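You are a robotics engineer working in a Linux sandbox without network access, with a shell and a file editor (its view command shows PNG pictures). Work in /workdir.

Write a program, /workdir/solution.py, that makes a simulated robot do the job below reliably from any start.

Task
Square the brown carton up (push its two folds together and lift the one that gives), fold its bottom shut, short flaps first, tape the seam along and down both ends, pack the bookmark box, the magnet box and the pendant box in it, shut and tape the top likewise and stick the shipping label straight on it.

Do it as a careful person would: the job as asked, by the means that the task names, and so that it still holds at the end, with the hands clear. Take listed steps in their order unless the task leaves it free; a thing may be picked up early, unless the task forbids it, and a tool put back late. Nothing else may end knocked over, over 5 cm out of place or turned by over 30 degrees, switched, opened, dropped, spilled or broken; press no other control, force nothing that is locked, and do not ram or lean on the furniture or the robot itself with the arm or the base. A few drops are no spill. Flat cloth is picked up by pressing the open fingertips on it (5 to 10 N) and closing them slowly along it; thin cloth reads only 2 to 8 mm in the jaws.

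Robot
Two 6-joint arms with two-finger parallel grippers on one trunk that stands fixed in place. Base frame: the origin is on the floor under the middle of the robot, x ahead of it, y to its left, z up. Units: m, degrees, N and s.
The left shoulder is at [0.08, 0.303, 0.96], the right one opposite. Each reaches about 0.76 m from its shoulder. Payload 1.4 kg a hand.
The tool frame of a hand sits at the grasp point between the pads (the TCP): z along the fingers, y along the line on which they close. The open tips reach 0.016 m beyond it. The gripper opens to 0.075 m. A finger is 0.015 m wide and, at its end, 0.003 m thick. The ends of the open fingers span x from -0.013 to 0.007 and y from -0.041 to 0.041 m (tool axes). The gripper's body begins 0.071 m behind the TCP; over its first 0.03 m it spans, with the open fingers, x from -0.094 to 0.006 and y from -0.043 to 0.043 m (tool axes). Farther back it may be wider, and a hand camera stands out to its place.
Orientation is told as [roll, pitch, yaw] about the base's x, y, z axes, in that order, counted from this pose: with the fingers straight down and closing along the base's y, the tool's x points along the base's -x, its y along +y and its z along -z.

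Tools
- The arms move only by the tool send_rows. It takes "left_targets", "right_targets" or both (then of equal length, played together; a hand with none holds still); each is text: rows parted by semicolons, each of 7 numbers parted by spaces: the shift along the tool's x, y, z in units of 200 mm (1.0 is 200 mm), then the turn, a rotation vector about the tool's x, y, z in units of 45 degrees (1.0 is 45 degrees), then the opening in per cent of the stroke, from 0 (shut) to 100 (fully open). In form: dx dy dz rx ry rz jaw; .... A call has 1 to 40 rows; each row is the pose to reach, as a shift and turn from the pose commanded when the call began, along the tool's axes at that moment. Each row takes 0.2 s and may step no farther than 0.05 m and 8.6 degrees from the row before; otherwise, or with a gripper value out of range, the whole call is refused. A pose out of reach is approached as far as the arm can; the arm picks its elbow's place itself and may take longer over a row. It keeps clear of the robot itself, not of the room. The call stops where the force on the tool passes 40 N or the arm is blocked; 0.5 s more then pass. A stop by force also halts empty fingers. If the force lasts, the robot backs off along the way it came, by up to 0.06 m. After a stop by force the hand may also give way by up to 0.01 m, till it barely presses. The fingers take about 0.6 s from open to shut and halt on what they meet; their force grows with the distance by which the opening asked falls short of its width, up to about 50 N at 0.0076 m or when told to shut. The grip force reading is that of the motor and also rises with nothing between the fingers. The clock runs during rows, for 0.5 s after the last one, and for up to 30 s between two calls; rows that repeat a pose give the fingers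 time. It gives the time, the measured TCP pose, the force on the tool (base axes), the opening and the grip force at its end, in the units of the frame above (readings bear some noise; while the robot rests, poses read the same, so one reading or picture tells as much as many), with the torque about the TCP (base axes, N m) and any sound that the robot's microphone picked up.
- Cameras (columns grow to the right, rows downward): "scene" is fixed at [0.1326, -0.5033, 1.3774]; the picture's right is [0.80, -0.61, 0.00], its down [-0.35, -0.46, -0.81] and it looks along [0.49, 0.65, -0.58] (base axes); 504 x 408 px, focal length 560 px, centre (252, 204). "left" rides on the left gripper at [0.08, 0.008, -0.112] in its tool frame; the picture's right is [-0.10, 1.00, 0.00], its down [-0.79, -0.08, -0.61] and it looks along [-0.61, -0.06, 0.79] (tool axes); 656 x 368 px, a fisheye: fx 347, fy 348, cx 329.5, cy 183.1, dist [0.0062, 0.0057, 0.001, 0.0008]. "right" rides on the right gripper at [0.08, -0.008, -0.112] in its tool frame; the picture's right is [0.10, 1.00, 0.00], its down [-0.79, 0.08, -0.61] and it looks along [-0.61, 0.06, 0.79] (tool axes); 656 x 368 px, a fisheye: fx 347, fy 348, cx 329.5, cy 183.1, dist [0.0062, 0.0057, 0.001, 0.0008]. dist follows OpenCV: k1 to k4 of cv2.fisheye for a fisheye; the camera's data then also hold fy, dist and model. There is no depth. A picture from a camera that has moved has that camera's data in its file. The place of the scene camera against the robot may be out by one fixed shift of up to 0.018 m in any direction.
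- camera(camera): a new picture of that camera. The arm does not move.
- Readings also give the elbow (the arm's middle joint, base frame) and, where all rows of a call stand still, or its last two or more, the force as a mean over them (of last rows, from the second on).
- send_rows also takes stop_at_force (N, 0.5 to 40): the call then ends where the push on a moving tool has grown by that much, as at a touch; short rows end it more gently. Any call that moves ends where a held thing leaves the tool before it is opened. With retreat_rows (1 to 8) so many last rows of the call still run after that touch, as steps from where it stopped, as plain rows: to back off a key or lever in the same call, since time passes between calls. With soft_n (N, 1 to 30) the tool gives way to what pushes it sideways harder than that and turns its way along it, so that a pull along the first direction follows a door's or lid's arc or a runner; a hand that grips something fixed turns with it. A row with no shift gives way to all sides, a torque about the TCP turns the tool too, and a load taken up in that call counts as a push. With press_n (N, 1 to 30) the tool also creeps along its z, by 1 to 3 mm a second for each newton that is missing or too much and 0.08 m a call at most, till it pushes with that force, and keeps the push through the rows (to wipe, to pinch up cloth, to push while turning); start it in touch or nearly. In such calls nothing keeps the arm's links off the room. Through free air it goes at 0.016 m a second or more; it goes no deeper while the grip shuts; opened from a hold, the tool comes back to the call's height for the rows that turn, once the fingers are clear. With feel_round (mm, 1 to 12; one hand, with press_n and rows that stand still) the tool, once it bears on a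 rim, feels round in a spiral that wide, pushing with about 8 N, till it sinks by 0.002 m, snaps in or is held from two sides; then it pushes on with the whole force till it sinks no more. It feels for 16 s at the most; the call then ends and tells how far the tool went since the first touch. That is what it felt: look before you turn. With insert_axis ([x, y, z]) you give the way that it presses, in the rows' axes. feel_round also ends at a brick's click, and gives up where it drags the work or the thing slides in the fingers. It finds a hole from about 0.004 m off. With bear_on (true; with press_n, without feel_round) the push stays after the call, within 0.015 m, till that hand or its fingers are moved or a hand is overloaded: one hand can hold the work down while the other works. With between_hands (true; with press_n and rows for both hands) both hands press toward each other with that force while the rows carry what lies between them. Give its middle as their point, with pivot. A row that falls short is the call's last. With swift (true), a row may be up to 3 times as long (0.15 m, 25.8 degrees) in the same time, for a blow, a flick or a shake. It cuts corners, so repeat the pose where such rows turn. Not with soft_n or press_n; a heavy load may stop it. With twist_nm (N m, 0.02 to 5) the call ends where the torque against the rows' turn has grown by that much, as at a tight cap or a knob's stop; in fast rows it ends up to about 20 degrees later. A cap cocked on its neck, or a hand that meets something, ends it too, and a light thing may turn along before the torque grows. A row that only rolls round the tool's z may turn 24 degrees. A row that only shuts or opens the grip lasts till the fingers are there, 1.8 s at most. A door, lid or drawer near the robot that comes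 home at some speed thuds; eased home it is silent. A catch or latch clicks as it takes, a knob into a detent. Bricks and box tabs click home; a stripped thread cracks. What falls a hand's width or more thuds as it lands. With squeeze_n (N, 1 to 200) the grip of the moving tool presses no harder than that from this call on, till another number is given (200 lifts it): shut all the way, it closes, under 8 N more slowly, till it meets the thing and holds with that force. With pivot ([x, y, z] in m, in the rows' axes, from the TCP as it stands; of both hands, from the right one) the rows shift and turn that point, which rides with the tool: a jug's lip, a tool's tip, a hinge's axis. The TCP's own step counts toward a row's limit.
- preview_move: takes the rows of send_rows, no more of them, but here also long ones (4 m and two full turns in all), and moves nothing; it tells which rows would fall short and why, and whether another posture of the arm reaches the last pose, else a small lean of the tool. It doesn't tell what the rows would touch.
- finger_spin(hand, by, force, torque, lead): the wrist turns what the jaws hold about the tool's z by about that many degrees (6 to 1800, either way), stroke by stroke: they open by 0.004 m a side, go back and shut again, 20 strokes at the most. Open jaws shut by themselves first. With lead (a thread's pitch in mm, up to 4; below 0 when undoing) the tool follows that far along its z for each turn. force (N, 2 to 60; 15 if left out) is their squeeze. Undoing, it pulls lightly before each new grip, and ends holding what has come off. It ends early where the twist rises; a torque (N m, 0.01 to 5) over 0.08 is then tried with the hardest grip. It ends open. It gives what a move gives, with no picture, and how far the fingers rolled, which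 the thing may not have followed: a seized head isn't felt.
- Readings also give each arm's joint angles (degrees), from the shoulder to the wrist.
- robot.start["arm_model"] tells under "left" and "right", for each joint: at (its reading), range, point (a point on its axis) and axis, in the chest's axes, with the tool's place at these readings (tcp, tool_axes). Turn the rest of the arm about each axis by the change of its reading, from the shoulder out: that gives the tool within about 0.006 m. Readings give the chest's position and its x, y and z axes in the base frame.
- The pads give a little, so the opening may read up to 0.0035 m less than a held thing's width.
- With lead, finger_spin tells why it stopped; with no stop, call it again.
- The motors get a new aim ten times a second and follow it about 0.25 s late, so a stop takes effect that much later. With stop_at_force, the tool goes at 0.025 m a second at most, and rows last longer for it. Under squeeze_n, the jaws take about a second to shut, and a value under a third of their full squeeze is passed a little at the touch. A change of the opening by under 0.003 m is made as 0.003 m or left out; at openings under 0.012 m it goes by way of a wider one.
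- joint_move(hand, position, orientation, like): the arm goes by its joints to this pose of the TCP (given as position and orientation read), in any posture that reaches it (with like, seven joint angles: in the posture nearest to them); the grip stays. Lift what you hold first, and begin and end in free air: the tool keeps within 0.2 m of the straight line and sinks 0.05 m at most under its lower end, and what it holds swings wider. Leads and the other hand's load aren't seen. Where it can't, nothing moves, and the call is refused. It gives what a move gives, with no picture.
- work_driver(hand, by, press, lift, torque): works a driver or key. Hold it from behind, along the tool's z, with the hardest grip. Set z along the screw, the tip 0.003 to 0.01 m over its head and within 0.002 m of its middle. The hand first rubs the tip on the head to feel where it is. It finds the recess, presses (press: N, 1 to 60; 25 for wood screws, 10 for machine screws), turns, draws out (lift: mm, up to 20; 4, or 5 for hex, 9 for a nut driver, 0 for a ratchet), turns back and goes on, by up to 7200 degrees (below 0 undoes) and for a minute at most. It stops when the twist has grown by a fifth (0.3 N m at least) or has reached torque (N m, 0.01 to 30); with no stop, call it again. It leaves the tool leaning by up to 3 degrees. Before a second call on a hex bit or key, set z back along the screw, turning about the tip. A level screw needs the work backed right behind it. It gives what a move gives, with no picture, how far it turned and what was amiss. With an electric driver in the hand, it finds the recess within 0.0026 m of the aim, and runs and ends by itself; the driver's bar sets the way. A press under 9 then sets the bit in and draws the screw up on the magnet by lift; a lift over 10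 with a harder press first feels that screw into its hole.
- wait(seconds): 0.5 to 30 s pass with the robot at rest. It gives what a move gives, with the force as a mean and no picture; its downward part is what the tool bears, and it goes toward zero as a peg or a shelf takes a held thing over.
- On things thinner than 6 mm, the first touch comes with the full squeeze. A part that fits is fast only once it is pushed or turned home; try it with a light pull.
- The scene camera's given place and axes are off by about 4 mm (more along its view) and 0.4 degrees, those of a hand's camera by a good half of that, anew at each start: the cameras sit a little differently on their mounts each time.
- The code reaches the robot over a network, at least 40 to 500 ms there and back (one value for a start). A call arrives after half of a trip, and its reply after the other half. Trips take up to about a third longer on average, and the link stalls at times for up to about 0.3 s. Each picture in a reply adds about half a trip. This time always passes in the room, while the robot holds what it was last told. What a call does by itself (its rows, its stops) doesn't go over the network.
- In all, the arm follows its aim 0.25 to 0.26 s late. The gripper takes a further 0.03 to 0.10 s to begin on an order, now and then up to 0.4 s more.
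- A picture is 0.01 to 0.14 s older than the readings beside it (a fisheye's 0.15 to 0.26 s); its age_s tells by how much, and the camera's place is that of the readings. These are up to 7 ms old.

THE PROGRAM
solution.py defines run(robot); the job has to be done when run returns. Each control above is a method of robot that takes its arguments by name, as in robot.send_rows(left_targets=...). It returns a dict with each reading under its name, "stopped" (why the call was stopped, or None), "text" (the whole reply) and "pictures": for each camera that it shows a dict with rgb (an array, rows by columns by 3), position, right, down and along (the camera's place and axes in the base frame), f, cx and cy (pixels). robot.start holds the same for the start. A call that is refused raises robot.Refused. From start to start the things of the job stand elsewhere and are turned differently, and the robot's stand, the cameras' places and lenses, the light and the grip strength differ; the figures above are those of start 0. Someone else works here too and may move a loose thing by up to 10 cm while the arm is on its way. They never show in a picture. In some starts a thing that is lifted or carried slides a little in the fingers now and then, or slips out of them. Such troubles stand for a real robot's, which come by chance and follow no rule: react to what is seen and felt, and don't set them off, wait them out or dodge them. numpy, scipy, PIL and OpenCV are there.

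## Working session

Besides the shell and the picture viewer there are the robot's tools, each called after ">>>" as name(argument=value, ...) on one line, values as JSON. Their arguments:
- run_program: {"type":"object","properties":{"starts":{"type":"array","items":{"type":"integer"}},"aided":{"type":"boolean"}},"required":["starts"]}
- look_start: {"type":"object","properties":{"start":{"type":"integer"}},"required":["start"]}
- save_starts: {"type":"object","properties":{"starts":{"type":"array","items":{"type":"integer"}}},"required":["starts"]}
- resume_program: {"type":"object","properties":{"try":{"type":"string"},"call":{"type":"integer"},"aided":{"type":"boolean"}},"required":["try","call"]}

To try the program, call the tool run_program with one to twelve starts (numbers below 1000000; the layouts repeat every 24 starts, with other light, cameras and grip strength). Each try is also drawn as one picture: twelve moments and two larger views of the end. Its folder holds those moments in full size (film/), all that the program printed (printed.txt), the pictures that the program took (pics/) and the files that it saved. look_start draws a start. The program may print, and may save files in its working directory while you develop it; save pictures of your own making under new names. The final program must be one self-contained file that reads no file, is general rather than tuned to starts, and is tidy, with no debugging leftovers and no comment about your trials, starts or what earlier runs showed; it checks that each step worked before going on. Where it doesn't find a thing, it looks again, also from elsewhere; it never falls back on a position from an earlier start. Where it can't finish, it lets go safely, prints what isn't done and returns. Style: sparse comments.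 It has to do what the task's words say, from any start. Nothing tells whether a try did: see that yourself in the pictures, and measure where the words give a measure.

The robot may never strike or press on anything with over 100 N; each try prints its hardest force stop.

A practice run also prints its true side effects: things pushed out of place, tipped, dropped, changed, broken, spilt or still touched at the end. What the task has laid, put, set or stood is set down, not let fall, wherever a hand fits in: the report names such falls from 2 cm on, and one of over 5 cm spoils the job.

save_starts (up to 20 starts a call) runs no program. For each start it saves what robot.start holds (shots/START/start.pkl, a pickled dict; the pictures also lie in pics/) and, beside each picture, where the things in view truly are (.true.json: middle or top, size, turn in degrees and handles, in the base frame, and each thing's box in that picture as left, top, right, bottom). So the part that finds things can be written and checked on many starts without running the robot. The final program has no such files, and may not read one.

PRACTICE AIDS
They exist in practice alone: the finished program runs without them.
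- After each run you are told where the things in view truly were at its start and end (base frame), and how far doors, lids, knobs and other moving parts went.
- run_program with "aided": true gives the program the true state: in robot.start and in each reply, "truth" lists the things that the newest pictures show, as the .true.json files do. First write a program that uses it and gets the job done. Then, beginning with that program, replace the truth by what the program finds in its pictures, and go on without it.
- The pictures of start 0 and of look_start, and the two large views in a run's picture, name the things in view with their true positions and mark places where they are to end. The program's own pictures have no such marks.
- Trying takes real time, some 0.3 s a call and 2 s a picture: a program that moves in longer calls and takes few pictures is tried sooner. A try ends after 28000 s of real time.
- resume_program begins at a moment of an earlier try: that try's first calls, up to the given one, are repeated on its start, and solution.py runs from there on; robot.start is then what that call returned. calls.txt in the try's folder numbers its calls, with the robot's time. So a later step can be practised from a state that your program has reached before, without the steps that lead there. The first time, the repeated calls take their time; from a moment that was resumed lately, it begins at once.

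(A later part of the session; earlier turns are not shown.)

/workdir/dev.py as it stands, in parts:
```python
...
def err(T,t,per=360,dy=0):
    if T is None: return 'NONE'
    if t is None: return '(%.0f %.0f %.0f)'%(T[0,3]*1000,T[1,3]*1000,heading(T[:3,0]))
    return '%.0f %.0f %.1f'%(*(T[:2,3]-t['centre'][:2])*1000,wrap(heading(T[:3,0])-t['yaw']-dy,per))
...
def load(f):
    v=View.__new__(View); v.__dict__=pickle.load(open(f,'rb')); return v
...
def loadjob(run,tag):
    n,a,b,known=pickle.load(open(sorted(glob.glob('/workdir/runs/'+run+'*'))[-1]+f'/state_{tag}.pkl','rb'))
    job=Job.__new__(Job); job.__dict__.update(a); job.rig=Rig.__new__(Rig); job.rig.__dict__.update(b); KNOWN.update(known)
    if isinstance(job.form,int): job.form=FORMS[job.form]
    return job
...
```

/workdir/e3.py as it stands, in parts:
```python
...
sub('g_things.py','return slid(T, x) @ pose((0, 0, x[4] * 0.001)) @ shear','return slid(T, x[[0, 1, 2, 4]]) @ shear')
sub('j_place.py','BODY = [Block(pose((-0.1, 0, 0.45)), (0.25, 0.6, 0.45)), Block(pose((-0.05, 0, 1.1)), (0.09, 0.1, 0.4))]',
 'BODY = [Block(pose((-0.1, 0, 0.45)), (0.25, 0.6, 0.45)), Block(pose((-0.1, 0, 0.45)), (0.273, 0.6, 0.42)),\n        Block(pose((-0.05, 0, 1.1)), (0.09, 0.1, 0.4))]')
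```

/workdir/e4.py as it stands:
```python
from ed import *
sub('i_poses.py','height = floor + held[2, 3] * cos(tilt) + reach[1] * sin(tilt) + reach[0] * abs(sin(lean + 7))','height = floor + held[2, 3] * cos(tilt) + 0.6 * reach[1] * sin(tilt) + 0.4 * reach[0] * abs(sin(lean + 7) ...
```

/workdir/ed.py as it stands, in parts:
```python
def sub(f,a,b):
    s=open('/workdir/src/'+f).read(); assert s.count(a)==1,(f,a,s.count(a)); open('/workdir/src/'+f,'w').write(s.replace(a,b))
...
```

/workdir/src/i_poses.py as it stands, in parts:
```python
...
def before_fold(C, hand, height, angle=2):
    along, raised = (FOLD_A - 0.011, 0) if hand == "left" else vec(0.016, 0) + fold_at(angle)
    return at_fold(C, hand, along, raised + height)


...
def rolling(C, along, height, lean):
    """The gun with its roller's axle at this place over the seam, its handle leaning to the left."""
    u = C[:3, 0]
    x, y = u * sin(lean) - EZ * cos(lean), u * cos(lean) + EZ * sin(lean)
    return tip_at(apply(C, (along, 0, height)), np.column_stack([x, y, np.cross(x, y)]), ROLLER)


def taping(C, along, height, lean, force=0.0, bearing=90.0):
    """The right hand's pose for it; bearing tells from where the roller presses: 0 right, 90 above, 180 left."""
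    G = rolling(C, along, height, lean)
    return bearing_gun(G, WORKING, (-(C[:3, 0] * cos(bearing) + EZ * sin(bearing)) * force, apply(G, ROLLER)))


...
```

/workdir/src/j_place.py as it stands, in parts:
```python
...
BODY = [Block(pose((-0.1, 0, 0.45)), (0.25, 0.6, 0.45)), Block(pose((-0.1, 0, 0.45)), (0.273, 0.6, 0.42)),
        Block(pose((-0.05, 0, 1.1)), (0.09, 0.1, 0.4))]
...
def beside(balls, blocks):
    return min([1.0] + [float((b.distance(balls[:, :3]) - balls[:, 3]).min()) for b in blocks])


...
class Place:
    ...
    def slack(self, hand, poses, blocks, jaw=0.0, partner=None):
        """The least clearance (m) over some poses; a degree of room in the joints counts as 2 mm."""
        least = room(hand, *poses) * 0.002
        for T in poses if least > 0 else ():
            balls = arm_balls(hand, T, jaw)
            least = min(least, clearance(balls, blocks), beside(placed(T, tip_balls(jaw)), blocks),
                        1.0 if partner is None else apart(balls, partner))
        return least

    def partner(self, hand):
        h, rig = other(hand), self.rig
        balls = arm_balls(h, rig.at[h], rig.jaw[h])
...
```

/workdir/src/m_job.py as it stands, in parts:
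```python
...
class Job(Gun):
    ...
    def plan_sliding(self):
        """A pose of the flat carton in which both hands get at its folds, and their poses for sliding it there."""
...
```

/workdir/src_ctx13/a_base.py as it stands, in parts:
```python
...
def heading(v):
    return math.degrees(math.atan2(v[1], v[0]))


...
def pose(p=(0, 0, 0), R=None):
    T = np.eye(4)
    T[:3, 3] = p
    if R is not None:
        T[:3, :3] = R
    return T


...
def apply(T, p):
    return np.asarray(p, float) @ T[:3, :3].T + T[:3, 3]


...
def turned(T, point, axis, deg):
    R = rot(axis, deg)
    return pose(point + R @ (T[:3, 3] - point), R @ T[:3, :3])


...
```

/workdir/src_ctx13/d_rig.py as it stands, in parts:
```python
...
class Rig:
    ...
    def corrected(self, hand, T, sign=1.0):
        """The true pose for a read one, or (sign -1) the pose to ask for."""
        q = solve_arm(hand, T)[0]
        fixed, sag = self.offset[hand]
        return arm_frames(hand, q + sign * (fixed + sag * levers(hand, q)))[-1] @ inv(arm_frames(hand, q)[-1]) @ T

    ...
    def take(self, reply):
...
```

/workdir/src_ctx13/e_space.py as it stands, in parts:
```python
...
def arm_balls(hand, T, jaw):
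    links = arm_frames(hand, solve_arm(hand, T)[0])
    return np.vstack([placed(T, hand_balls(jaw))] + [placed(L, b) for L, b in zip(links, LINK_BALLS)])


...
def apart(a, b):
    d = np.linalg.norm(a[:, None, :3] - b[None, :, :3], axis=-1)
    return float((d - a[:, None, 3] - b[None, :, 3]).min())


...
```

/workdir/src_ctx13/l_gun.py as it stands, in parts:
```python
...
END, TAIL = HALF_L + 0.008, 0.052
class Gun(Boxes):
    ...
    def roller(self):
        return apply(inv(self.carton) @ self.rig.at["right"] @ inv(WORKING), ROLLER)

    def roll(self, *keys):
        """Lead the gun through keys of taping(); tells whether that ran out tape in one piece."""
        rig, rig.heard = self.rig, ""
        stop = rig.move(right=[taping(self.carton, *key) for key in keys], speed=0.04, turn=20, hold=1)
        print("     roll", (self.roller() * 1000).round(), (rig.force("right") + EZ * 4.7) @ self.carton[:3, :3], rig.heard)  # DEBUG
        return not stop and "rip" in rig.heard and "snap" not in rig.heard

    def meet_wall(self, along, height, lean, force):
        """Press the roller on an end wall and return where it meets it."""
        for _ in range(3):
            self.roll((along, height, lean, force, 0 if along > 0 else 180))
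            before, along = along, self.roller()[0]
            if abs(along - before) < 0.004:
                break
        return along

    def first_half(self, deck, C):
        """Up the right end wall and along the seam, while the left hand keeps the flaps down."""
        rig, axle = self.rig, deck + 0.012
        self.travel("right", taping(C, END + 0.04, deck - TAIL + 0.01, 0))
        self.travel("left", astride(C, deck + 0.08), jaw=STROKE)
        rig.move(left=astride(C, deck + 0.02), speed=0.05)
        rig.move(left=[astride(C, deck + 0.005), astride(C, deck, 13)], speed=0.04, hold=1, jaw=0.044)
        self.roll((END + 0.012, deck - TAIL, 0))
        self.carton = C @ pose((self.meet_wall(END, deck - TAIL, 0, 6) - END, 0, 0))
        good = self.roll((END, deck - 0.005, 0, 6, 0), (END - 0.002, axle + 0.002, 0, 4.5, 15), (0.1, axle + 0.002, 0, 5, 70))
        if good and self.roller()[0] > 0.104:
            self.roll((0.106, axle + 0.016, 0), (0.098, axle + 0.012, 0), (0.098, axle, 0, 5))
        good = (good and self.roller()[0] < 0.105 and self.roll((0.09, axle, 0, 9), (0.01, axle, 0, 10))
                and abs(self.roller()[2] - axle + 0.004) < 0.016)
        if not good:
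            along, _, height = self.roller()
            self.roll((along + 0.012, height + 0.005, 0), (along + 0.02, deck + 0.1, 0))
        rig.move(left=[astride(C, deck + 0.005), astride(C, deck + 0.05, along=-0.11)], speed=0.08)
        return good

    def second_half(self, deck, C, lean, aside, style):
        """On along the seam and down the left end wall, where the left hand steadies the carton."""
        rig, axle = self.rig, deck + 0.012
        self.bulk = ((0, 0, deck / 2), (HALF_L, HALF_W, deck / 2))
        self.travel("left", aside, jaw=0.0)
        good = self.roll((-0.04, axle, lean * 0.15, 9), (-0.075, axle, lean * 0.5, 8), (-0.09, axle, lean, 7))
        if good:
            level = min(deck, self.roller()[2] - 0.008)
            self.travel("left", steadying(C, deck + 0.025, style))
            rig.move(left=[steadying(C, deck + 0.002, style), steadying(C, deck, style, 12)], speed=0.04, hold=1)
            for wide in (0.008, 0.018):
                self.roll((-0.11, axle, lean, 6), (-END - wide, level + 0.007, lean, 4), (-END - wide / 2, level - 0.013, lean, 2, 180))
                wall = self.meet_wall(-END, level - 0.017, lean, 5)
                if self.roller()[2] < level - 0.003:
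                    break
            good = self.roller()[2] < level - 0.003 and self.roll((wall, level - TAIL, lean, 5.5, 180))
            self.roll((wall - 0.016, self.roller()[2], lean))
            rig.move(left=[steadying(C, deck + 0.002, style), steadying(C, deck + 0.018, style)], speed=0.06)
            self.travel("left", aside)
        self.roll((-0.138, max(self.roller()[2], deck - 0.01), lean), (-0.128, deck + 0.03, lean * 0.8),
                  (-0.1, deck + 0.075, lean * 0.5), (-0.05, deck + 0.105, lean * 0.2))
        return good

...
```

View /workdir/v/m.png

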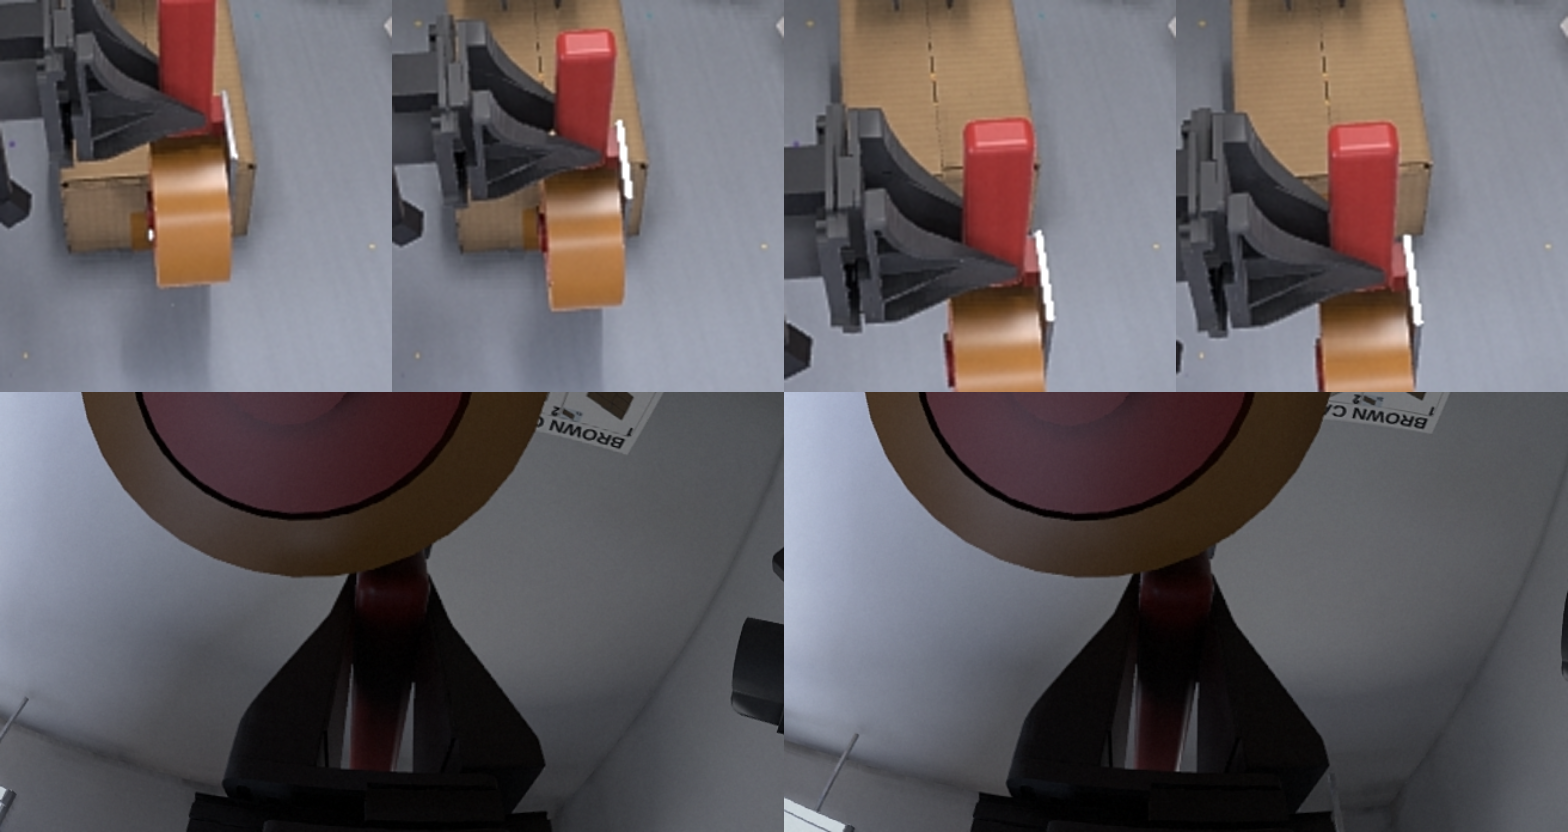

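```bash
cd /workdir && python3 - <<'E'
import re,glob
n=k=0
for R in sorted(glob.glob('runs/06[3-8]_start*')):
    if not glob.glob(R+'/log.txt'): continue
    log=open(R+'/log.txt').read()
    for m in re.finditer(r'steadying.*?\n((?:.*\n){2,5}?)\s*roll \[ *[89]\d\.',log):
        n+=1
        if 'rip' not in m[1]: print(R[5:],end=' ')
print(n)
E
cat > e5.py <<'E'
from ed import *
sub('i_poses.py','''def taping(C, along, height, lean, force=0.0, bearing=90.0):
    """The right hand's pose for it; bearing tells from where the roller presses: 0 right, 90 above, 180 left."""
    G = rolling(C, along, height, lean)
''','''def taping(C, along, height, lean, force=0.0, bearing=90.0, turn=0.0):
    """The right hand's pose for it; bearing tells from where the roller presses: 0 right, 90 above, 180 left."""
    G = turned(rolling(C, along, height, lean), apply(C, (along, 0, 0)), EZ, turn)
''')
sub('l_gun.py','''    def meet_wall(self, along, height, lean, force):
        """Press the roller on an end wall and return where it meets it."""
        for _ in range(3):
            self.roll((along, height, lean, force, 0 if along > 0 else 180))
            before, along = along, self.roller()[0]
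            if abs(along - before) < 0.004:
                break
        return along
''','''    def meet_wall(self, along, height, lean, force, turn=0.0):
        """Press the roller on an end wall; returns where it meets it and whether the tape was heard to take."""
        takes = False
        for _ in range(3):
            takes |= self.roll((along, height, lean, force, 0 if along > 0 else 180, turn))
            before, along = along, self.roller()[0]
            if abs(along - before) < 0.004:
                break
        return along, takes
''')
sub('l_gun.py','''        self.roll((END + 0.012, deck - TAIL, 0))
        self.carton = C @ pose((self.meet_wall(END, deck - TAIL, 0, 6) - END, 0, 0))
        good = self.roll((END, deck - 0.005, 0, 6, 0), (END - 0.002, axle + 0.002, 0, 4.5, 15), (0.1, axle + 0.002, 0, 5, 70))
''','''        for turn, lean in ((0, 0), (6, -4), (-6, -4), (0, -8), (11, -6), (-11, -6)):
            self.roll((END + 0.012, deck - TAIL, lean, 0, 0, turn))
            wall, good = self.meet_wall(END, deck - TAIL, lean, 6, turn)
            if good:
                break
        self.carton = C @ pose((wall - END, 0, 0))
        good = good and self.roll((END, deck - 0.005, lean, 6, 0, turn), (END - 0.002, axle + 0.002, lean / 2, 4.5, 15, turn / 2),
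                                  (0.1, axle + 0.002, 0, 5, 70))
''')
sub('l_gun.py','wall = self.meet_wall(-END, level - 0.017, lean, 5)','wall = self.meet_wall(-END, level - 0.017, lean, 5)[0]')
E
python3 e5.py; sed -n 1,60p dry.py; (python3 dry.py 15 21 2 5 > v/d1.txt 2>&1 &); python3 dry.py 3 8 22 0 > v/d2.txt 2>&1; sleep 20; cut -c1-220 v/d1.txt v/d2.txt
```

```text
064_start30 064_start36 064_start37 064_start37 065_start35 068_start32 068_start32 068_start32 068_start32 53
# kinematic dry run of the whole job without vision: finds Python errors and planning failures
from dev import *
import dev, io, contextlib
from multiprocessing import Pool
L=pickle.load(open('layouts.pkl','rb'))
class Bot:
    def __init__(s,n):
        s.start=pickle.load(open(f'shots/{n}/start.pkl','rb')); s.n=0; s.t=0; s.width=0; s.hold=set()
        s.T={h:rest_pose(h) for h in HANDS}; s.o=dict.fromkeys(HANDS,0.0); s.start=dict(s.start,**s.reply())
    def reply(s):
        r={'stopped':None,'text':'','t':s.t,'heard':'rip'}
        for h in HANDS: r.update({h+'_position':s.T[h][:3,3],h+'_orientation':to_rpy(s.T[h][:3,:3]),h+'_opening':s.o[h],h+'_force':[0,0,0]})
        return r
    def wait(s,seconds): s.t+=seconds; s.n+=1; return s.reply()
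    def send_rows(s,**k):
        s.n+=1; rows=0
        for h in HANDS:
            if h+'_targets' in k:
                R=k[h+'_targets'].split(';'); rows=len(R); x=np.array(R[-1].split(),float); assert rows<=40
                s.T[h]=s.T[h]@pose(x[:3]*0.2,expm(np.radians(x[3:6]*45))); want=x[6]*0.00075
                if want>0: s.o[h]=want; s.hold.discard(h)
                elif rows==7 and len(set(r.strip() for r in R))==1 and 'squeeze_n' in k: s.o[h]=s.width; s.hold.add(h)
                elif h not in s.hold: s.o[h]=0
        s.t+=rows*0.2+0.9; return s.reply()
class V:
    def __init__(s,T,name): s.T=T; s.name=name
class Dry(Job):
    def __init__(s,n):
        Job.__init__(s,Bot(n)); l=L[n]; s.rig.look=lambda c,d=None:V(s.rig.at.get(c,np.eye(4))@pose(CAMERA),c)
        s.boxes=dict(l['boxes']); s.label=l['label']; s.carton=l['carton']; s.edge=l['edge']
        s.gun=l['gun'] if l['gun'] is not None else flat_pose(s.edge[0,3]+0.24,min(-0.4,apply(s.carton,(0.26,0,0))[1]-0.12),0); s.widen()
    def survey(s): pass
    def seek(s,finder,name,hand,target,views=(),**w):
        if not views and not s.view_from(hand,target,**w): print('NOVIEW',name,hand)
        if name=='carton': return (V(None,hand),s.carton,0.0)
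        if name.endswith(' box'): s.rig.robot.width=BOXES[name[:-4]][1][1]; return s.boxes[name[:-4]]
        s.rig.robot.width={'tape gun':0.0218,'label':0.0003}.get(name,0)
        return {'tape gun':s.gun,'label':s.label,'flat carton':s.carton}.get(name,True)
    def feel_table(s,poses): return both(lambda h:(0,0))
    def recognise(s,*f):
        s.carton=s.station; s.view_carton('right',None); s.view_carton('left',None); s.set_carton(s.station,TALL if TALL in f else LYING if s.form is UPTURNED else OPEN)
    def tape_lies(s,*a): return True
    def lies_inside(s,name): s.view_from("right", apply(s.carton,(0,0,0.05)), (0.3, 0.36), (72, 90), show=apply(s.carton, INSIDE)); return True
    def meet_wall(s,a,h,l,f): s.roll((a,h,l,f,0 if a>0 else 180)); return a
    def roll(s,*k): Job.roll(s,*k); s.k=k[-1]; return True
    def roller(s): return vec(s.k[0],0,s.k[1]) if hasattr(s,'k') else np.zeros(3)
dev.white_at=lambda *a:True; dev.report=lambda j:None; dev.find_flat=lambda v:None
def one(n):
    buf=io.StringIO(); t=time.time(); res='ok'
    with contextlib.redirect_stdout(buf):
        j=Dry(n)
        try:
            for name,step in j.steps(): print('STEP',name); j.attempt(step)
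            res+=' D %s'%err(j.bending,None)
        except Failed as e: res=f'FAILED in {name}: {e} '+' '.join(f.name for f in traceback.extract_tb(e.__traceback__)[2:])
        except Exception: res=' '.join(f'{f.name}:{f.lineno}' for f in traceback.extract_tb(sys.exc_info()[2])[2:])+' '+repr(sys.exc_info()[1])
    odd=[];step=''
    for l in buf.getvalue().splitlines():
        if l.startswith('STEP'): step=l[5:14]
        elif 'slid' in l: res+=' slid %.0f %.0f'%(lambda g:(g[0]*1000,g[1]))(eval(l.split('slid')[1].split(')')[0]+')'))
15 cpu 42 sim 257 calls 101 <lambda>:467 seal:310 tape:206 first_half:159 TypeError('Dry.meet_wall() takes 5 positional arguments but 6 were given')
21 cpu 52 sim 301 calls 127 <lambda>:467 seal:310 tape:206 first_half:159 TypeError('Dry.meet_wall() takes 5 positional arguments but 6 were given') slid 50 28
 2 cpu 29 sim 232 calls 91 <lambda>:467 seal:310 tape:206 first_half:159 TypeError('Dry.meet_wall() takes 5 positional arguments but 6 were given')
 5 cpu 31 sim 262 calls 106 <lambda>:467 seal:310 tape:206 first_half:159 TypeError('Dry.meet_wall() takes 5 positional arguments but 6 were given') slid 58 14
 3 cpu 46 sim 259 calls 101 <lambda>:467 seal:310 tape:206 first_half:159 TypeError('Dry.meet_wall() takes 5 positional arguments but 6 were given')
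 8 cpu 43 sim 256 calls 101 <lambda>:467 seal:310 tape:206 first_half:159 TypeError('Dry.meet_wall() takes 5 positional arguments but 6 were given')
22 cpu 4 sim 0 calls 0 FAILED in making room: there is no place to work on the carton make_room choose_station
 0 cpu 26 sim 234 calls 91 <lambda>:467 seal:310 tape:206 first_half:159 TypeError('Dry.meet_wall() takes 5 positional arguments but 6 were given')
```

```bash
cd /workdir && sed -i "s/def meet_wall(s,a,h,l,f): s.roll((a,h,l,f,0 if a>0 else 180)); return a/def meet_wall(s,a,h,l,f,t=0): s.roll((a,h,l,f,0 if a>0 else 180,t)); return a,True/" dry.py && python3 - <<'E'
s=open('dry.py').read()
s=s.replace("dev.find_flat=lambda v:None","dev.find_flat=lambda v:None\n_k=[0]\ndef _fl(v,T,*r): return None if r else T\ndev.fit_label=_fl")
open('dry.py','w').write(s)
from ed import *
sub('j_place.py','''                        1.0 if partner is None else apart(balls, partner))
''','''                        1.0 if partner is None else apart(balls, partner))
            if least > 0 and beside(balls, BODY) < 0.045:
                # The robot keeps clear of itself by its own readings.
                least = min(least, beside(arm_balls(hand, self.rig.corrected(hand, T, -1), jaw), BODY))
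''')
E
cat > t67.py <<'E'
from dev import *
job=loadjob('068_start39','1'); C=job.carton; print(err(C,None))
for z in (0,0.008,0.05):
    T=before_fold(C,'left',z); A=job.rig.corrected('left',T,-1)
    print(z,beside(arm_balls('left',T,0),BODY),beside(arm_balls('left',A,0),BODY),apply(T,CAMERA),apply(A,CAMERA))
F,p=job.plan_sliding(); print(err(F,None),len(p))
E
python3 t67.py; python3 tx.py 068_start39 113 121 | cut -c1-70; for r in 064_start30 064_start36 065_start35 064_start37; do echo $r; grep -E "steadying|roll \[ *(1[0-9][0-9]|[89][0-9])\.|taped|tape right" runs/$r/log.txt | sed -E 's/\[[^]]*\] *(rip|$)/\1/; s/steadying.*/\nS/; s/ kb.*//' | awk '{$1=$1};1' | tr '\n' ';' | sed 's/;;/\n/g' | cut -c1-200; echo; done
```

```text
(365 -89 -67)
0 0.0020658138135907396 -0.000601297451859311 [0.193 0.016 0.821] [0.19  0.006 0.822]
0.008 0.0020658138135907396 -0.000643843056371423 [0.193 0.016 0.829] [0.19  0.006 0.83 ]
0.05 0.002074459283602101 -0.0006658510179051794 [0.193 0.016 0.871] [0.19  0.007 0.873]
(384 -94 -73) 2
113 230.0 L [0.3115 0.0164 0.8151] [2.0 -0.3 -1.2] 0.0 R [0.4686 -0.36
115 231.6 L [0.3123 0.0163 0.8098] [-0.1 0.1 1.4] 0.0 R [0.4698 -0.363
116 232.5 L [0.3123 0.0163 0.8098] [-0.2 -0.7 1.8] 0.0 R [0.4697 -0.36
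117 233.4 L [0.3123 0.0163 0.8098] [-0.8 0.6 0.4] 0.0 R [0.4697 -0.363
118 234.3 L [0.3123 0.0163 0.8098] [0.2 0.1 1.3] 0.0 R [0.4689 -0.3626
119 235.2 L [0.3123 0.0163 0.8098] [-0.4 -0.8 0.8] 0.0 R [0.4696 -0.36
120 236.1 L [0.3123 0.0163 0.8098] [0.0 -0.5 0.9] 0.0 R [0.4697 -0.362
121 237.0 L [0.3123 0.0163 0.8098] [1.0 0.4 0.7] 0.0 R [0.4696 -0.3632
064_start30
;S;roll [133. 1. 124.];roll [120. 1. 124.];roll [ 88. -6. 189.] rip, rip;taped True;tape right 15/15;tape right 0/15;tape right 15/15;tape right 0/0;tape right 0/5;tape right 0/2;tape right 15/15
S;roll [132. 1. 50.];roll [123. 3. 51.] rip;roll [ 88. -9. 111.] rip;taped False
S;roll [131. 1. 50.];roll [122. 3. 50.];roll [ 88. -10. 111.] rip;taped False
S;roll [132. 1. 50.];roll [123. 3. 50.] rip;roll [ 88. -9. 111.] rip;taped True;tape right 15/15;

064_start36
;S;roll [133. -1. 124.];roll [120. -0. 124.] rip;roll [ 91. -11. 186.] rip;taped True;tape right 2/2;tape right 14/14;tape right 15/15;tape right 0/15;tape right 15/15;tape right 0/15;tape right 0/15;
S;roll [132. 0. 51.];roll [122. 2. 52.];roll [ 91. -9. 114.];roll [111. 2. 209.];taped False;tape right 0/6;tape right 0/7;tape right 1/15
S;roll [133. -1. 52.];roll [125. 2. 52.] rip;roll [ 91. -11. 113.] rip;taped False;tape right 15/15;

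065_start35
;S;roll [133. -0. 129.];roll [121. 2. 130.];roll [ 92. -7. 187.] rip;taped False;tape right 3/3;tape right 2/15;tape right 2/15
S;roll [130. -1. 128.];roll [121. -0. 130.] rip;roll [ 88. -12. 185.] rip;taped True;tape right 1/1;tape right 13/13;tape right 15/15;tape right 0/15;tape right 0/9;tape right 14/14;tape right 0/15;ta
S;roll [133. 1. 55.];roll [123. 3. 55.] rip;roll [ 91. -7. 113.] rip, rip;taped True
S;roll [133. -0. 55.];roll [121. 2. 57.] rip;roll [ 90. -10. 111.] rip;taped True;tape right 15/15;

064_start37
;S;roll [133. 2. 124.];roll [ 90. -2. 128.];roll [ 96. -11. 181.];roll [113. 3. 285.];taped False;tape right 0/15;tape right 0/14;tape right 0/15
S;roll [133. 2. 125.];roll [ 91. -1. 128.];tape right 0/15;tape right 0/14;tape right 0/15
S;roll [132. 1. 125.];roll [ 90. -3. 127.];roll [ 96. -12. 181.];roll [114. 2. 284.];taped False;tape right 0/15;tape right 0/15;tape right 0/14
S;roll [132. -0. 124.];roll [ 90. -3. 127.];roll [100. -13. 180.];roll [117. 3. 285.];taped False;tape right 0/15;tape right 0/14;tape right 0/14;
```

```bash
cd /workdir && tail -12 dry.py; (python3 dry.py $(seq 0 21) 23 > v/d1.txt 2>&1 &) ; ls shots/22/pics; python3 - <<'E'
from dev import *
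L=pickle.load(open('layouts.pkl','rb'))
for n in range(24):
    l=L[n]; print(n,'edge',err(l['edge'],None),'flat',err(l['carton'],None),'label',err(l['label'],None),'gun',err(l['gun'],None)) if abs(heading(l['edge'][:3,0]))>17 or n==22 else None
print({k:err(v,None) for k,v in L[22]['boxes'].items()})
E
```

```text
        except Failed as e: res=f'FAILED in {name}: {e} '+' '.join(f.name for f in traceback.extract_tb(e.__traceback__)[2:])
        except Exception: res=' '.join(f'{f.name}:{f.lineno}' for f in traceback.extract_tb(sys.exc_info()[2])[2:])+' '+repr(sys.exc_info()[1])
    odd=[];step=''
    for l in buf.getvalue().splitlines():
        if l.startswith('STEP'): step=l[5:14]
        elif 'slid' in l: res+=' slid %.0f %.0f'%(lambda g:(g[0]*1000,g[1]))(eval(l.split('slid')[1].split(')')[0]+')'))
        elif 'label (' in l: res+=' '+l.split('label')[1].split('|')[0]
        elif 'OUT OF' in l or 'NOVIEW' in l or 'trouble' in l: odd.append(step+':'+l)
    return f'{n:2d} cpu {time.time()-t:.0f} sim {j.rig.robot.t:.0f} calls {j.rig.robot.n} {res}'+(f'\n     {len(odd)} odd: {odd[0]} .. {odd[-1]}' if odd else '')
if __name__=='__main__':
  with Pool(2) as p:
    for s in p.imap(one,[int(a) for a in sys.argv[1:]] or range(24)): print(s,flush=True)
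000_left.json
000_left.png
000_left.true.json
000_right.json
000_right.png
000_right.true.json
000_scene.json
000_scene.png
000_scene.true.json
22 edge (200 -317 -44) flat (375 -382 -135) label (633 -336 -45) gun (119 -707 -43)
{'bookmark': '(544 -112 131)', 'magnet': '(453 -155 74)', 'pendant': '(489 -544 -113)'}
```

View /workdir/shots/22/pics/000_scene.png

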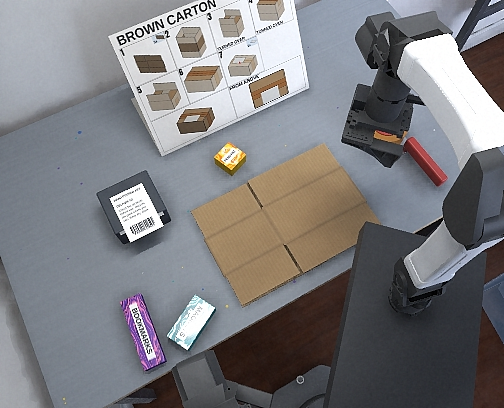

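```bash
cd /workdir && sleep 570; cut -c1-200 v/d1.txt
```

```text
 0 cpu 59 sim 819 calls 324 ok D (472 -80 -84)  (0, 30, 0) 0.05019968958975139 [0. 0. 0.]
 1 cpu 54 sim 810 calls 322 ok D (368 -144 -83)  (0, 30, 0) 0.04118249462127426 [0. 0. 0.]
 2 cpu 64 sim 824 calls 334 ok D (389 -149 -88)  (0, 30, 0) 0.04764526796661771 [0. 0. 0.]
 3 cpu 51 sim 850 calls 336 ok D (397 -84 -89)  (-32, 38, 8) 0.010514486349035878 [0. 0. 0.]
 4 cpu 59 sim 824 calls 332 ok D (467 -149 -102)  (0, 30, 0) 0.01412744834996738 [0. 0. 0.]
 5 cpu 70 sim 843 calls 339 ok D (459 -128 -99) slid 58 14  (0, 30, 0) 0.04803953071169144 [0. 0. 0.]
 6 cpu 59 sim 809 calls 322 ok D (486 -110 -78)  (0, 30, 8) 0.018131566434756878 [0. 0. 0.]
 7 cpu 67 sim 817 calls 322 ok D (501 -120 -65)  (0, 30, 0) 0.03477327325768743 [0. 0. 0.]
 8 cpu 60 sim 807 calls 320 ok D (392 -156 -71)  (-20, 38, 8) 0.014710155353737746 [0. 0. 0.]
 9 cpu 68 sim 826 calls 332 ok D (531 -217 -93)  (0, 30, 0) 0.030686985184966428 [0. 0. 0.]
10 cpu 58 sim 823 calls 333 ok D (503 -151 -81)  (12, 30, 0) 0.023415386772503995 [0. 0. 0.]
11 cpu 47 sim 808 calls 320 ok D (435 -125 -90)  (0, 30, 0) 0.03547578922172511 [0. 0. 0.]
12 cpu 55 sim 803 calls 322 ok D (435 -115 -90)  (0, 30, 0) 0.04608377947051304 [0. 0. 0.]
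13 cpu 54 sim 828 calls 330 ok D (411 -218 -98)  (0, 30, 0) 0.03796557720889851 [0. 0. 0.]
14 cpu 52 sim 807 calls 320 ok D (388 -163 -96)  (0, 30, 0) 0.052396186437488654 [0. 0. 0.]
15 cpu 50 sim 794 calls 310 ok D (394 -163 -69)  (0, 30, 0) 0.02394081576235118 [0. 0. 0.]
16 cpu 55 sim 843 calls 344 ok D (467 -131 -99) slid 37 12  (0, 30, 0) 0.0473481889686833 [0. 0. 0.]
17 cpu 62 sim 850 calls 347 ok D (451 -170 -89) slid 58 37  (0, 30, 0) 0.03890781260465853 [0. 0. 0.]
18 cpu 50 sim 810 calls 322 ok D (460 -147 -74)  (0, 30, 0) 0.048935980967725695 [0. 0. 0.]
```

```bash
cd /workdir && sleep 100; tail -4 v/d1.txt | cut -c1-150; python3 build.py; wc solution.py; head -30 solution.py
```

```text
19 cpu 58 sim 855 calls 342 ok D (435 -115 -90)  (0, 30, 0) 0.04608377947051304 [0. 0. 0.]
20 cpu 55 sim 807 calls 324 ok D (482 -113 -90)  (0, 30, 0) 0.04765108249171143 [0. 0. 0.]
21 cpu 55 sim 828 calls 336 ok D (450 -150 -89) slid 50 28  (0, 30, 8) 0.01990545162299378 [0. 0. 0.]
23 cpu 56 sim 828 calls 332 ok D (475 -189 -85)  (0, 30, 0) 0.04402335323078875 [0. 0. 0.]
unused []
undefined []
2388 lines; longest 145
  2388  14533 114026 solution.py
"""Square up, shut, tape, pack and label a carton with two arms."""
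import itertools
import math

import cv2
import numpy as np
from scipy.optimize import least_squares
from scipy.spatial.transform import Rotation

TABLE = 0.74
EX, EY, EZ = np.eye(3)
DOWN = np.diag([-1.0, 1.0, -1.0])
STROKE = 0.075
HANDS = ("left", "right")


class Failed(Exception):
    pass


class Slipped(Failed):
    pass


# ---------------------------------------------------------------- geometry

def vec(*a):
    return np.array(a, float)
```

>>> run_program(starts=[58,50])

```text
start 58: the program ran to its end; ended at 1235 s after 610 calls; force stops 0; side effects: none; picture: runs/071_start58/film.png
truly, at the start (base frame, m): brown carton middle [0.495, -0.102, 0.742], turned -81.0 degrees; bookmark box middle [0.375, 0.253, 0.751], turned 161.0 degrees; brown carton inside top [0.451, -0.109, 0.818], turned -81.0 degrees; magnet box middle [0.38, 0.098, 0.755], turned -7.0 degrees; pendant box middle [0.673, -0.086, 0.757], turned -177.0 degrees; shipping label middle [0.54, 0.227, 0.815], turned -113.0 degrees; label feeder middle [0.564, 0.217, 0.777], turned -113.0 degrees; brown carton left bottom flap middle [0.405, -0.081, 0.748], turned to 0.0 degrees (shut 90.0, open 0.0); brown carton left wall middle [0.489, -0.067, 0.748], turned to 2.0 degrees (shut 90.0, open 0.0); brown carton front bottom flap middle [0.407, -0.116, 0.742], turned to 0.0 degrees (shut 90.0, open 0.0); brown carton left top flap middle [0.573, -0.053, 0.748], turned to 0.0 degrees (shut 90.0, open 0.0); brown carton right bottom flap middle [0.442, -0.298, 0.744], turned to -0.0 degrees (shut 90.0, open 0.0); red tape gun middle [0.507, -0.419, 0.769], turned -7.0 degrees; brown carton back bottom flap middle [0.432, -0.264, 0.751], turned to 0.0 degrees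 (shut 90.0, open 0.0); brown carton front top flap middle [0.583, -0.087, 0.742], turned to 0.0 degrees (shut 90.0, open 0.0); brown carton back wall middle [0.52, -0.25, 0.751], turned to 178.0 degrees (shut 90.0, open 0.0)
truly, at the end (base frame, m): brown carton middle [0.487, -0.122, 0.792], turned -90.0 degrees; bookmark box middle [0.457, -0.111, 0.758], turned -90.0 degrees; shipping label middle [0.54, 0.227, 0.815], turned -113.0 degrees; brown carton right top flap middle [0.409, -0.199, 0.84], turned to 88.7 degrees (shut 90.0, open 0.0); brown carton back top flap middle [0.364, -0.128, 0.866], turned to 53.3 degrees (shut 90.0, open 0.0); brown carton right wall middle [0.411, -0.237, 0.792], turned to 87.7 degrees (shut 90.0, open 0.0); brown carton front top flap middle [0.456, -0.122, 0.866], turned to 53.2 degrees (shut 90.0, open 0.0); brown carton back wall middle [0.333, -0.129, 0.792], turned to 92.3 degrees (shut 90.0, open 0.0); brown carton left top flap middle [0.411, -0.051, 0.84], turned to 88.7 degrees (shut 90.0, open 0.0); label feeder middle [0.564, 0.217, 0.777], turned -113.0 degrees; brown carton left wall middle [0.409, -0.013, 0.792], turned to 87.7 degrees (shut 90.0, open 0.0); red tape gun middle [0.511, -0.562, 0.767], turned 136.0 degrees
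truly, parts that move: brown carton left bottom flap turns from 90 (shut) to 0 (open) degrees: 0 at the start, 0 to 140.7 on the way, 89.7 at the end; brown carton left wall turns from 90 (shut) to 0 (open) degrees: 2 at the start, 2 to 134.8 on the way, 87.7 at the end; brown carton front bottom flap turns from 90 (shut) to 0 (open) degrees: 0 at the start, 0 to 90.3 on the way, 90 at the end; brown carton left top flap turns from 90 (shut) to 0 (open) degrees: 0 at the start, 0 to 141.1 on the way, 88.7 at the end; brown carton right bottom flap turns from 90 (shut) to 0 (open) degrees: -0 at the start, -0 to 144.2 on the way, 89.7 at the end; brown carton back bottom flap turns from 90 (shut) to 0 (open) degrees: 0 at the start, -0.1 to 90.3 on the way, 90 at the end; brown carton front top flap turns from 90 (shut) to 0 (open) degrees: 0 at the start, -0.2 to 90.3 on the way, 53.2 at the end; brown carton back wall turns from 90 (shut) to 0 (open) degrees: 178 at the start, 45.2 to 178 on the way, 92.3 at the end
Stopped: the tape gun is not to be seen. Not done: taping its top, putting the tape gun back, sticking the label on, clearing the hands.

start 50: the program ran to its end; ended at 1096 s after 516 calls; force stops 0; side effects: none; picture: runs/071_start50/film.png
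truly, at the start (base frame, m): brown carton middle [0.387, -0.099, 0.742], turned -88.0 degrees; bookmark box middle [0.514, 0.237, 0.751], turned 109.0 degrees; brown carton inside top [0.343, -0.101, 0.818], turned -88.0 degrees; magnet box middle [0.372, 0.143, 0.755], turned 20.0 degrees; pendant box middle [0.52, 0.079, 0.757], turned 164.0 degrees; shipping label middle [0.649, 0.108, 0.815], turned -101.0 degrees; brown carton left bottom flap middle [0.301, -0.067, 0.748], turned to 0.0 degrees (shut 90.0, open 0.0); brown carton front bottom flap middle [0.299, -0.102, 0.742], turned to 0.0 degrees (shut 90.0, open 0.0); brown carton left wall middle [0.386, -0.064, 0.748], turned to 2.0 degrees (shut 90.0, open 0.0); brown carton back bottom flap middle [0.305, -0.252, 0.751], turned to 0.0 degrees (shut 90.0, open 0.0); brown carton back wall middle [0.394, -0.249, 0.751], turned to 178.0 degrees (shut 90.0, open 0.0); brown carton left top flap middle [0.471, -0.06, 0.748], turned to 0.0 degrees (shut 90.0, open 0.0); brown carton front top flap middle [0.476, -0.095, 0.742], turned to 0.0 degrees (shut 90.0, open 0.0); brown carton right bottom flap middle [0.31, -0.287, 0.744], turned to -0.0 degrees (shut 90.0, open 0.0); brown carton right wall middle [0.395, -0.284, 0.744], turned to 2.0 degrees (shut 90.0, open 0.0); brown carton back top flap middle [0.482, -0.245, 0.751], turned to 0.0 degrees (shut 90.0, open 0.0)
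truly, at the end (base frame, m): brown carton middle [0.511, -0.108, 0.792], turned -90.0 degrees; shipping label middle [0.41, -0.116, 0.845], turned -177.0 degrees; brown carton right top flap middle [0.433, -0.185, 0.839], turned to 90.0 degrees (shut 90.0, open 0.0); brown carton back top flap middle [0.396, -0.114, 0.843], turned to 90.3 degrees (shut 90.0, open 0.0); brown carton right wall middle [0.435, -0.223, 0.792], turned to 87.9 degrees (shut 90.0, open 0.0); brown carton front top flap middle [0.473, -0.108, 0.843], turned to 90.2 degrees (shut 90.0, open 0.0); brown carton back wall middle [0.358, -0.114, 0.792], turned to 92.1 degrees (shut 90.0, open 0.0); brown carton left top flap middle [0.435, -0.037, 0.839], turned to 90.0 degrees (shut 90.0, open 0.0); brown carton left wall middle [0.434, 0.001, 0.792], turned to 87.9 degrees (shut 90.0, open 0.0); red tape gun middle [0.518, -0.452, 0.769], turned -2.0 degrees; label feeder middle [0.675, 0.103, 0.777], turned -101.0 degrees
truly, parts that move: brown carton left bottom flap turns from 90 (shut) to 0 (open) degrees: 0 at the start, 0 to 142.3 on the way, 89.7 at the end; brown carton front bottom flap turns from 90 (shut) to 0 (open) degrees: 0 at the start, -1.2 to 90.3 on the way, 90.3 at the end; brown carton left wall turns from 90 (shut) to 0 (open) degrees: 2 at the start, 2 to 135 on the way, 87.9 at the end; brown carton back bottom flap turns from 90 (shut) to 0 (open) degrees: 0 at the start, -1.5 to 90.3 on the way, 90 at the end; brown carton back wall turns from 90 (shut) to 0 (open) degrees: 178 at the start, 45 to 178 on the way, 92.1 at the end; brown carton left top flap turns from 90 (shut) to 0 (open) degrees: 0 at the start, 0 to 142.7 on the way, 90 at the end; brown carton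 front top flap turns from 90 (shut) to 0 (open) degrees: 0 at the start, -0.7 to 90.3 on the way, 90.2 at the end; brown carton right bottom flap turns from 90 (shut) to 0 (open) degrees: -0 at the start, -0 to 142.9 on the way, 89.7 at the end
```

```bash
cd /workdir; ls runs/071_start58/pics | grep png | sort -n | tail -16 | tr '\n' ' '; tail -45 runs/071_start58/calls.txt | cut -c1-70 | tr '\n' ';' | cut -c1-1500; python3 mont.py 4 0.6 $(ls runs/071_start58/pics/*.png | sort -t/ -k4 -n | tail -16); sed -n 88,116p src/g_things.py
```

```text
616_right.png 624_left.png 630_right.png 633_right.png 636_right.png 639_right.png 640_scene.png 643_right.png 649_right.png 652_right.png 655_right.png 656_scene.png 659_right.png 660_scene.png 663_right.png 664_scene.png 566 1153.2 s wait;567 1153.3 s camera;568 1160.8 s send_rows;569 1162.2 s send_rows;570 1164.2 s send_rows;571 1167.0 s send_rows;572 1168.1 s wait;573 1168.2 s camera;574 1174.7 s send_rows;575 1175.8 s wait;576 1175.8 s camera;577 1178.6 s send_rows;578 1179.7 s wait;579 1179.8 s camera;580 1186.6 s send_rows;581 1187.7 s wait;582 1187.8 s camera;583 1188.3 s camera;584 1195.2 s send_rows;585 1196.3 s wait;586 1196.4 s camera;587 1198.6 s send_rows;588 1206.6 s send_rows;589 1208.8 s send_rows;590 1209.8 s send_rows;591 1210.9 s wait;592 1211.0 s camera;593 1214.2 s send_rows;594 1215.3 s wait;595 1215.4 s camera;596 1218.5 s send_rows;597 1219.6 s wait;598 1219.7 s camera;599 1220.2 s camera;600 1222.9 s send_rows;601 1224.0 s wait;602 1224.1 s camera;603 1224.4 s camera;604 1228.1 s send_rows;605 1229.2 s wait;606 1229.3 s camera;607 1229.7 s camera;608 1231.4 s send_rows;609 1234.5 s send_rows;610 1235.3 s send_rows;

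INSIDE = np.array([(x, y, 0.035) for x in np.linspace(-0.1, 0.1, 21) for y in np.linspace(-0.065, 0.065, 14)])


def box_area(view, name, C):
    """How much of a box's colour shows inside the carton, as a share of the box's top."""
    colour, size = BOXES[name]
    area = sample(view.field(colour, 9), view.project(apply(C, INSIDE))).sum() * 1e-4
    print(f"      inside {name} {area / (size[0] * size[1]):.2f}")  # DEBUG
    return area / (size[0] * size[1])


HUB = vec(0.037, 0.0075, 0.055)
GUN_EDGES = np.vstack([circle(HUB, 0.038), cuboid((-0.152, -0.0285, 0.013), (-0.03, -0.0075, 0.045))])
GUN_EDGES = GUN_EDGES[GUN_EDGES[:, 0] != -0.03]


def find_gun(views, near=None, spread=0.14):
    def stencil(x, y):
        hub, handle = np.hypot(x - HUB[0], y - HUB[1]), rectangle(x + 0.09, y + 0.018, (0.06, 0.011))
        return np.where(hub < 0.062, (hub < 0.036) * 0.6 - (hub > 0.043), handle)

    T, score = search(views, "red", TABLE + 0.048, stencil, 0.18, np.arange(-180, 180, 5), near, spread)
    if score < 0.25:
        return None
    views = sharpest(views, T[:3, 3])
    T, share = refine(views, [v.field("red", 3) for v in views], GUN_EDGES, T)
    return T if share > 0.4 else None
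```

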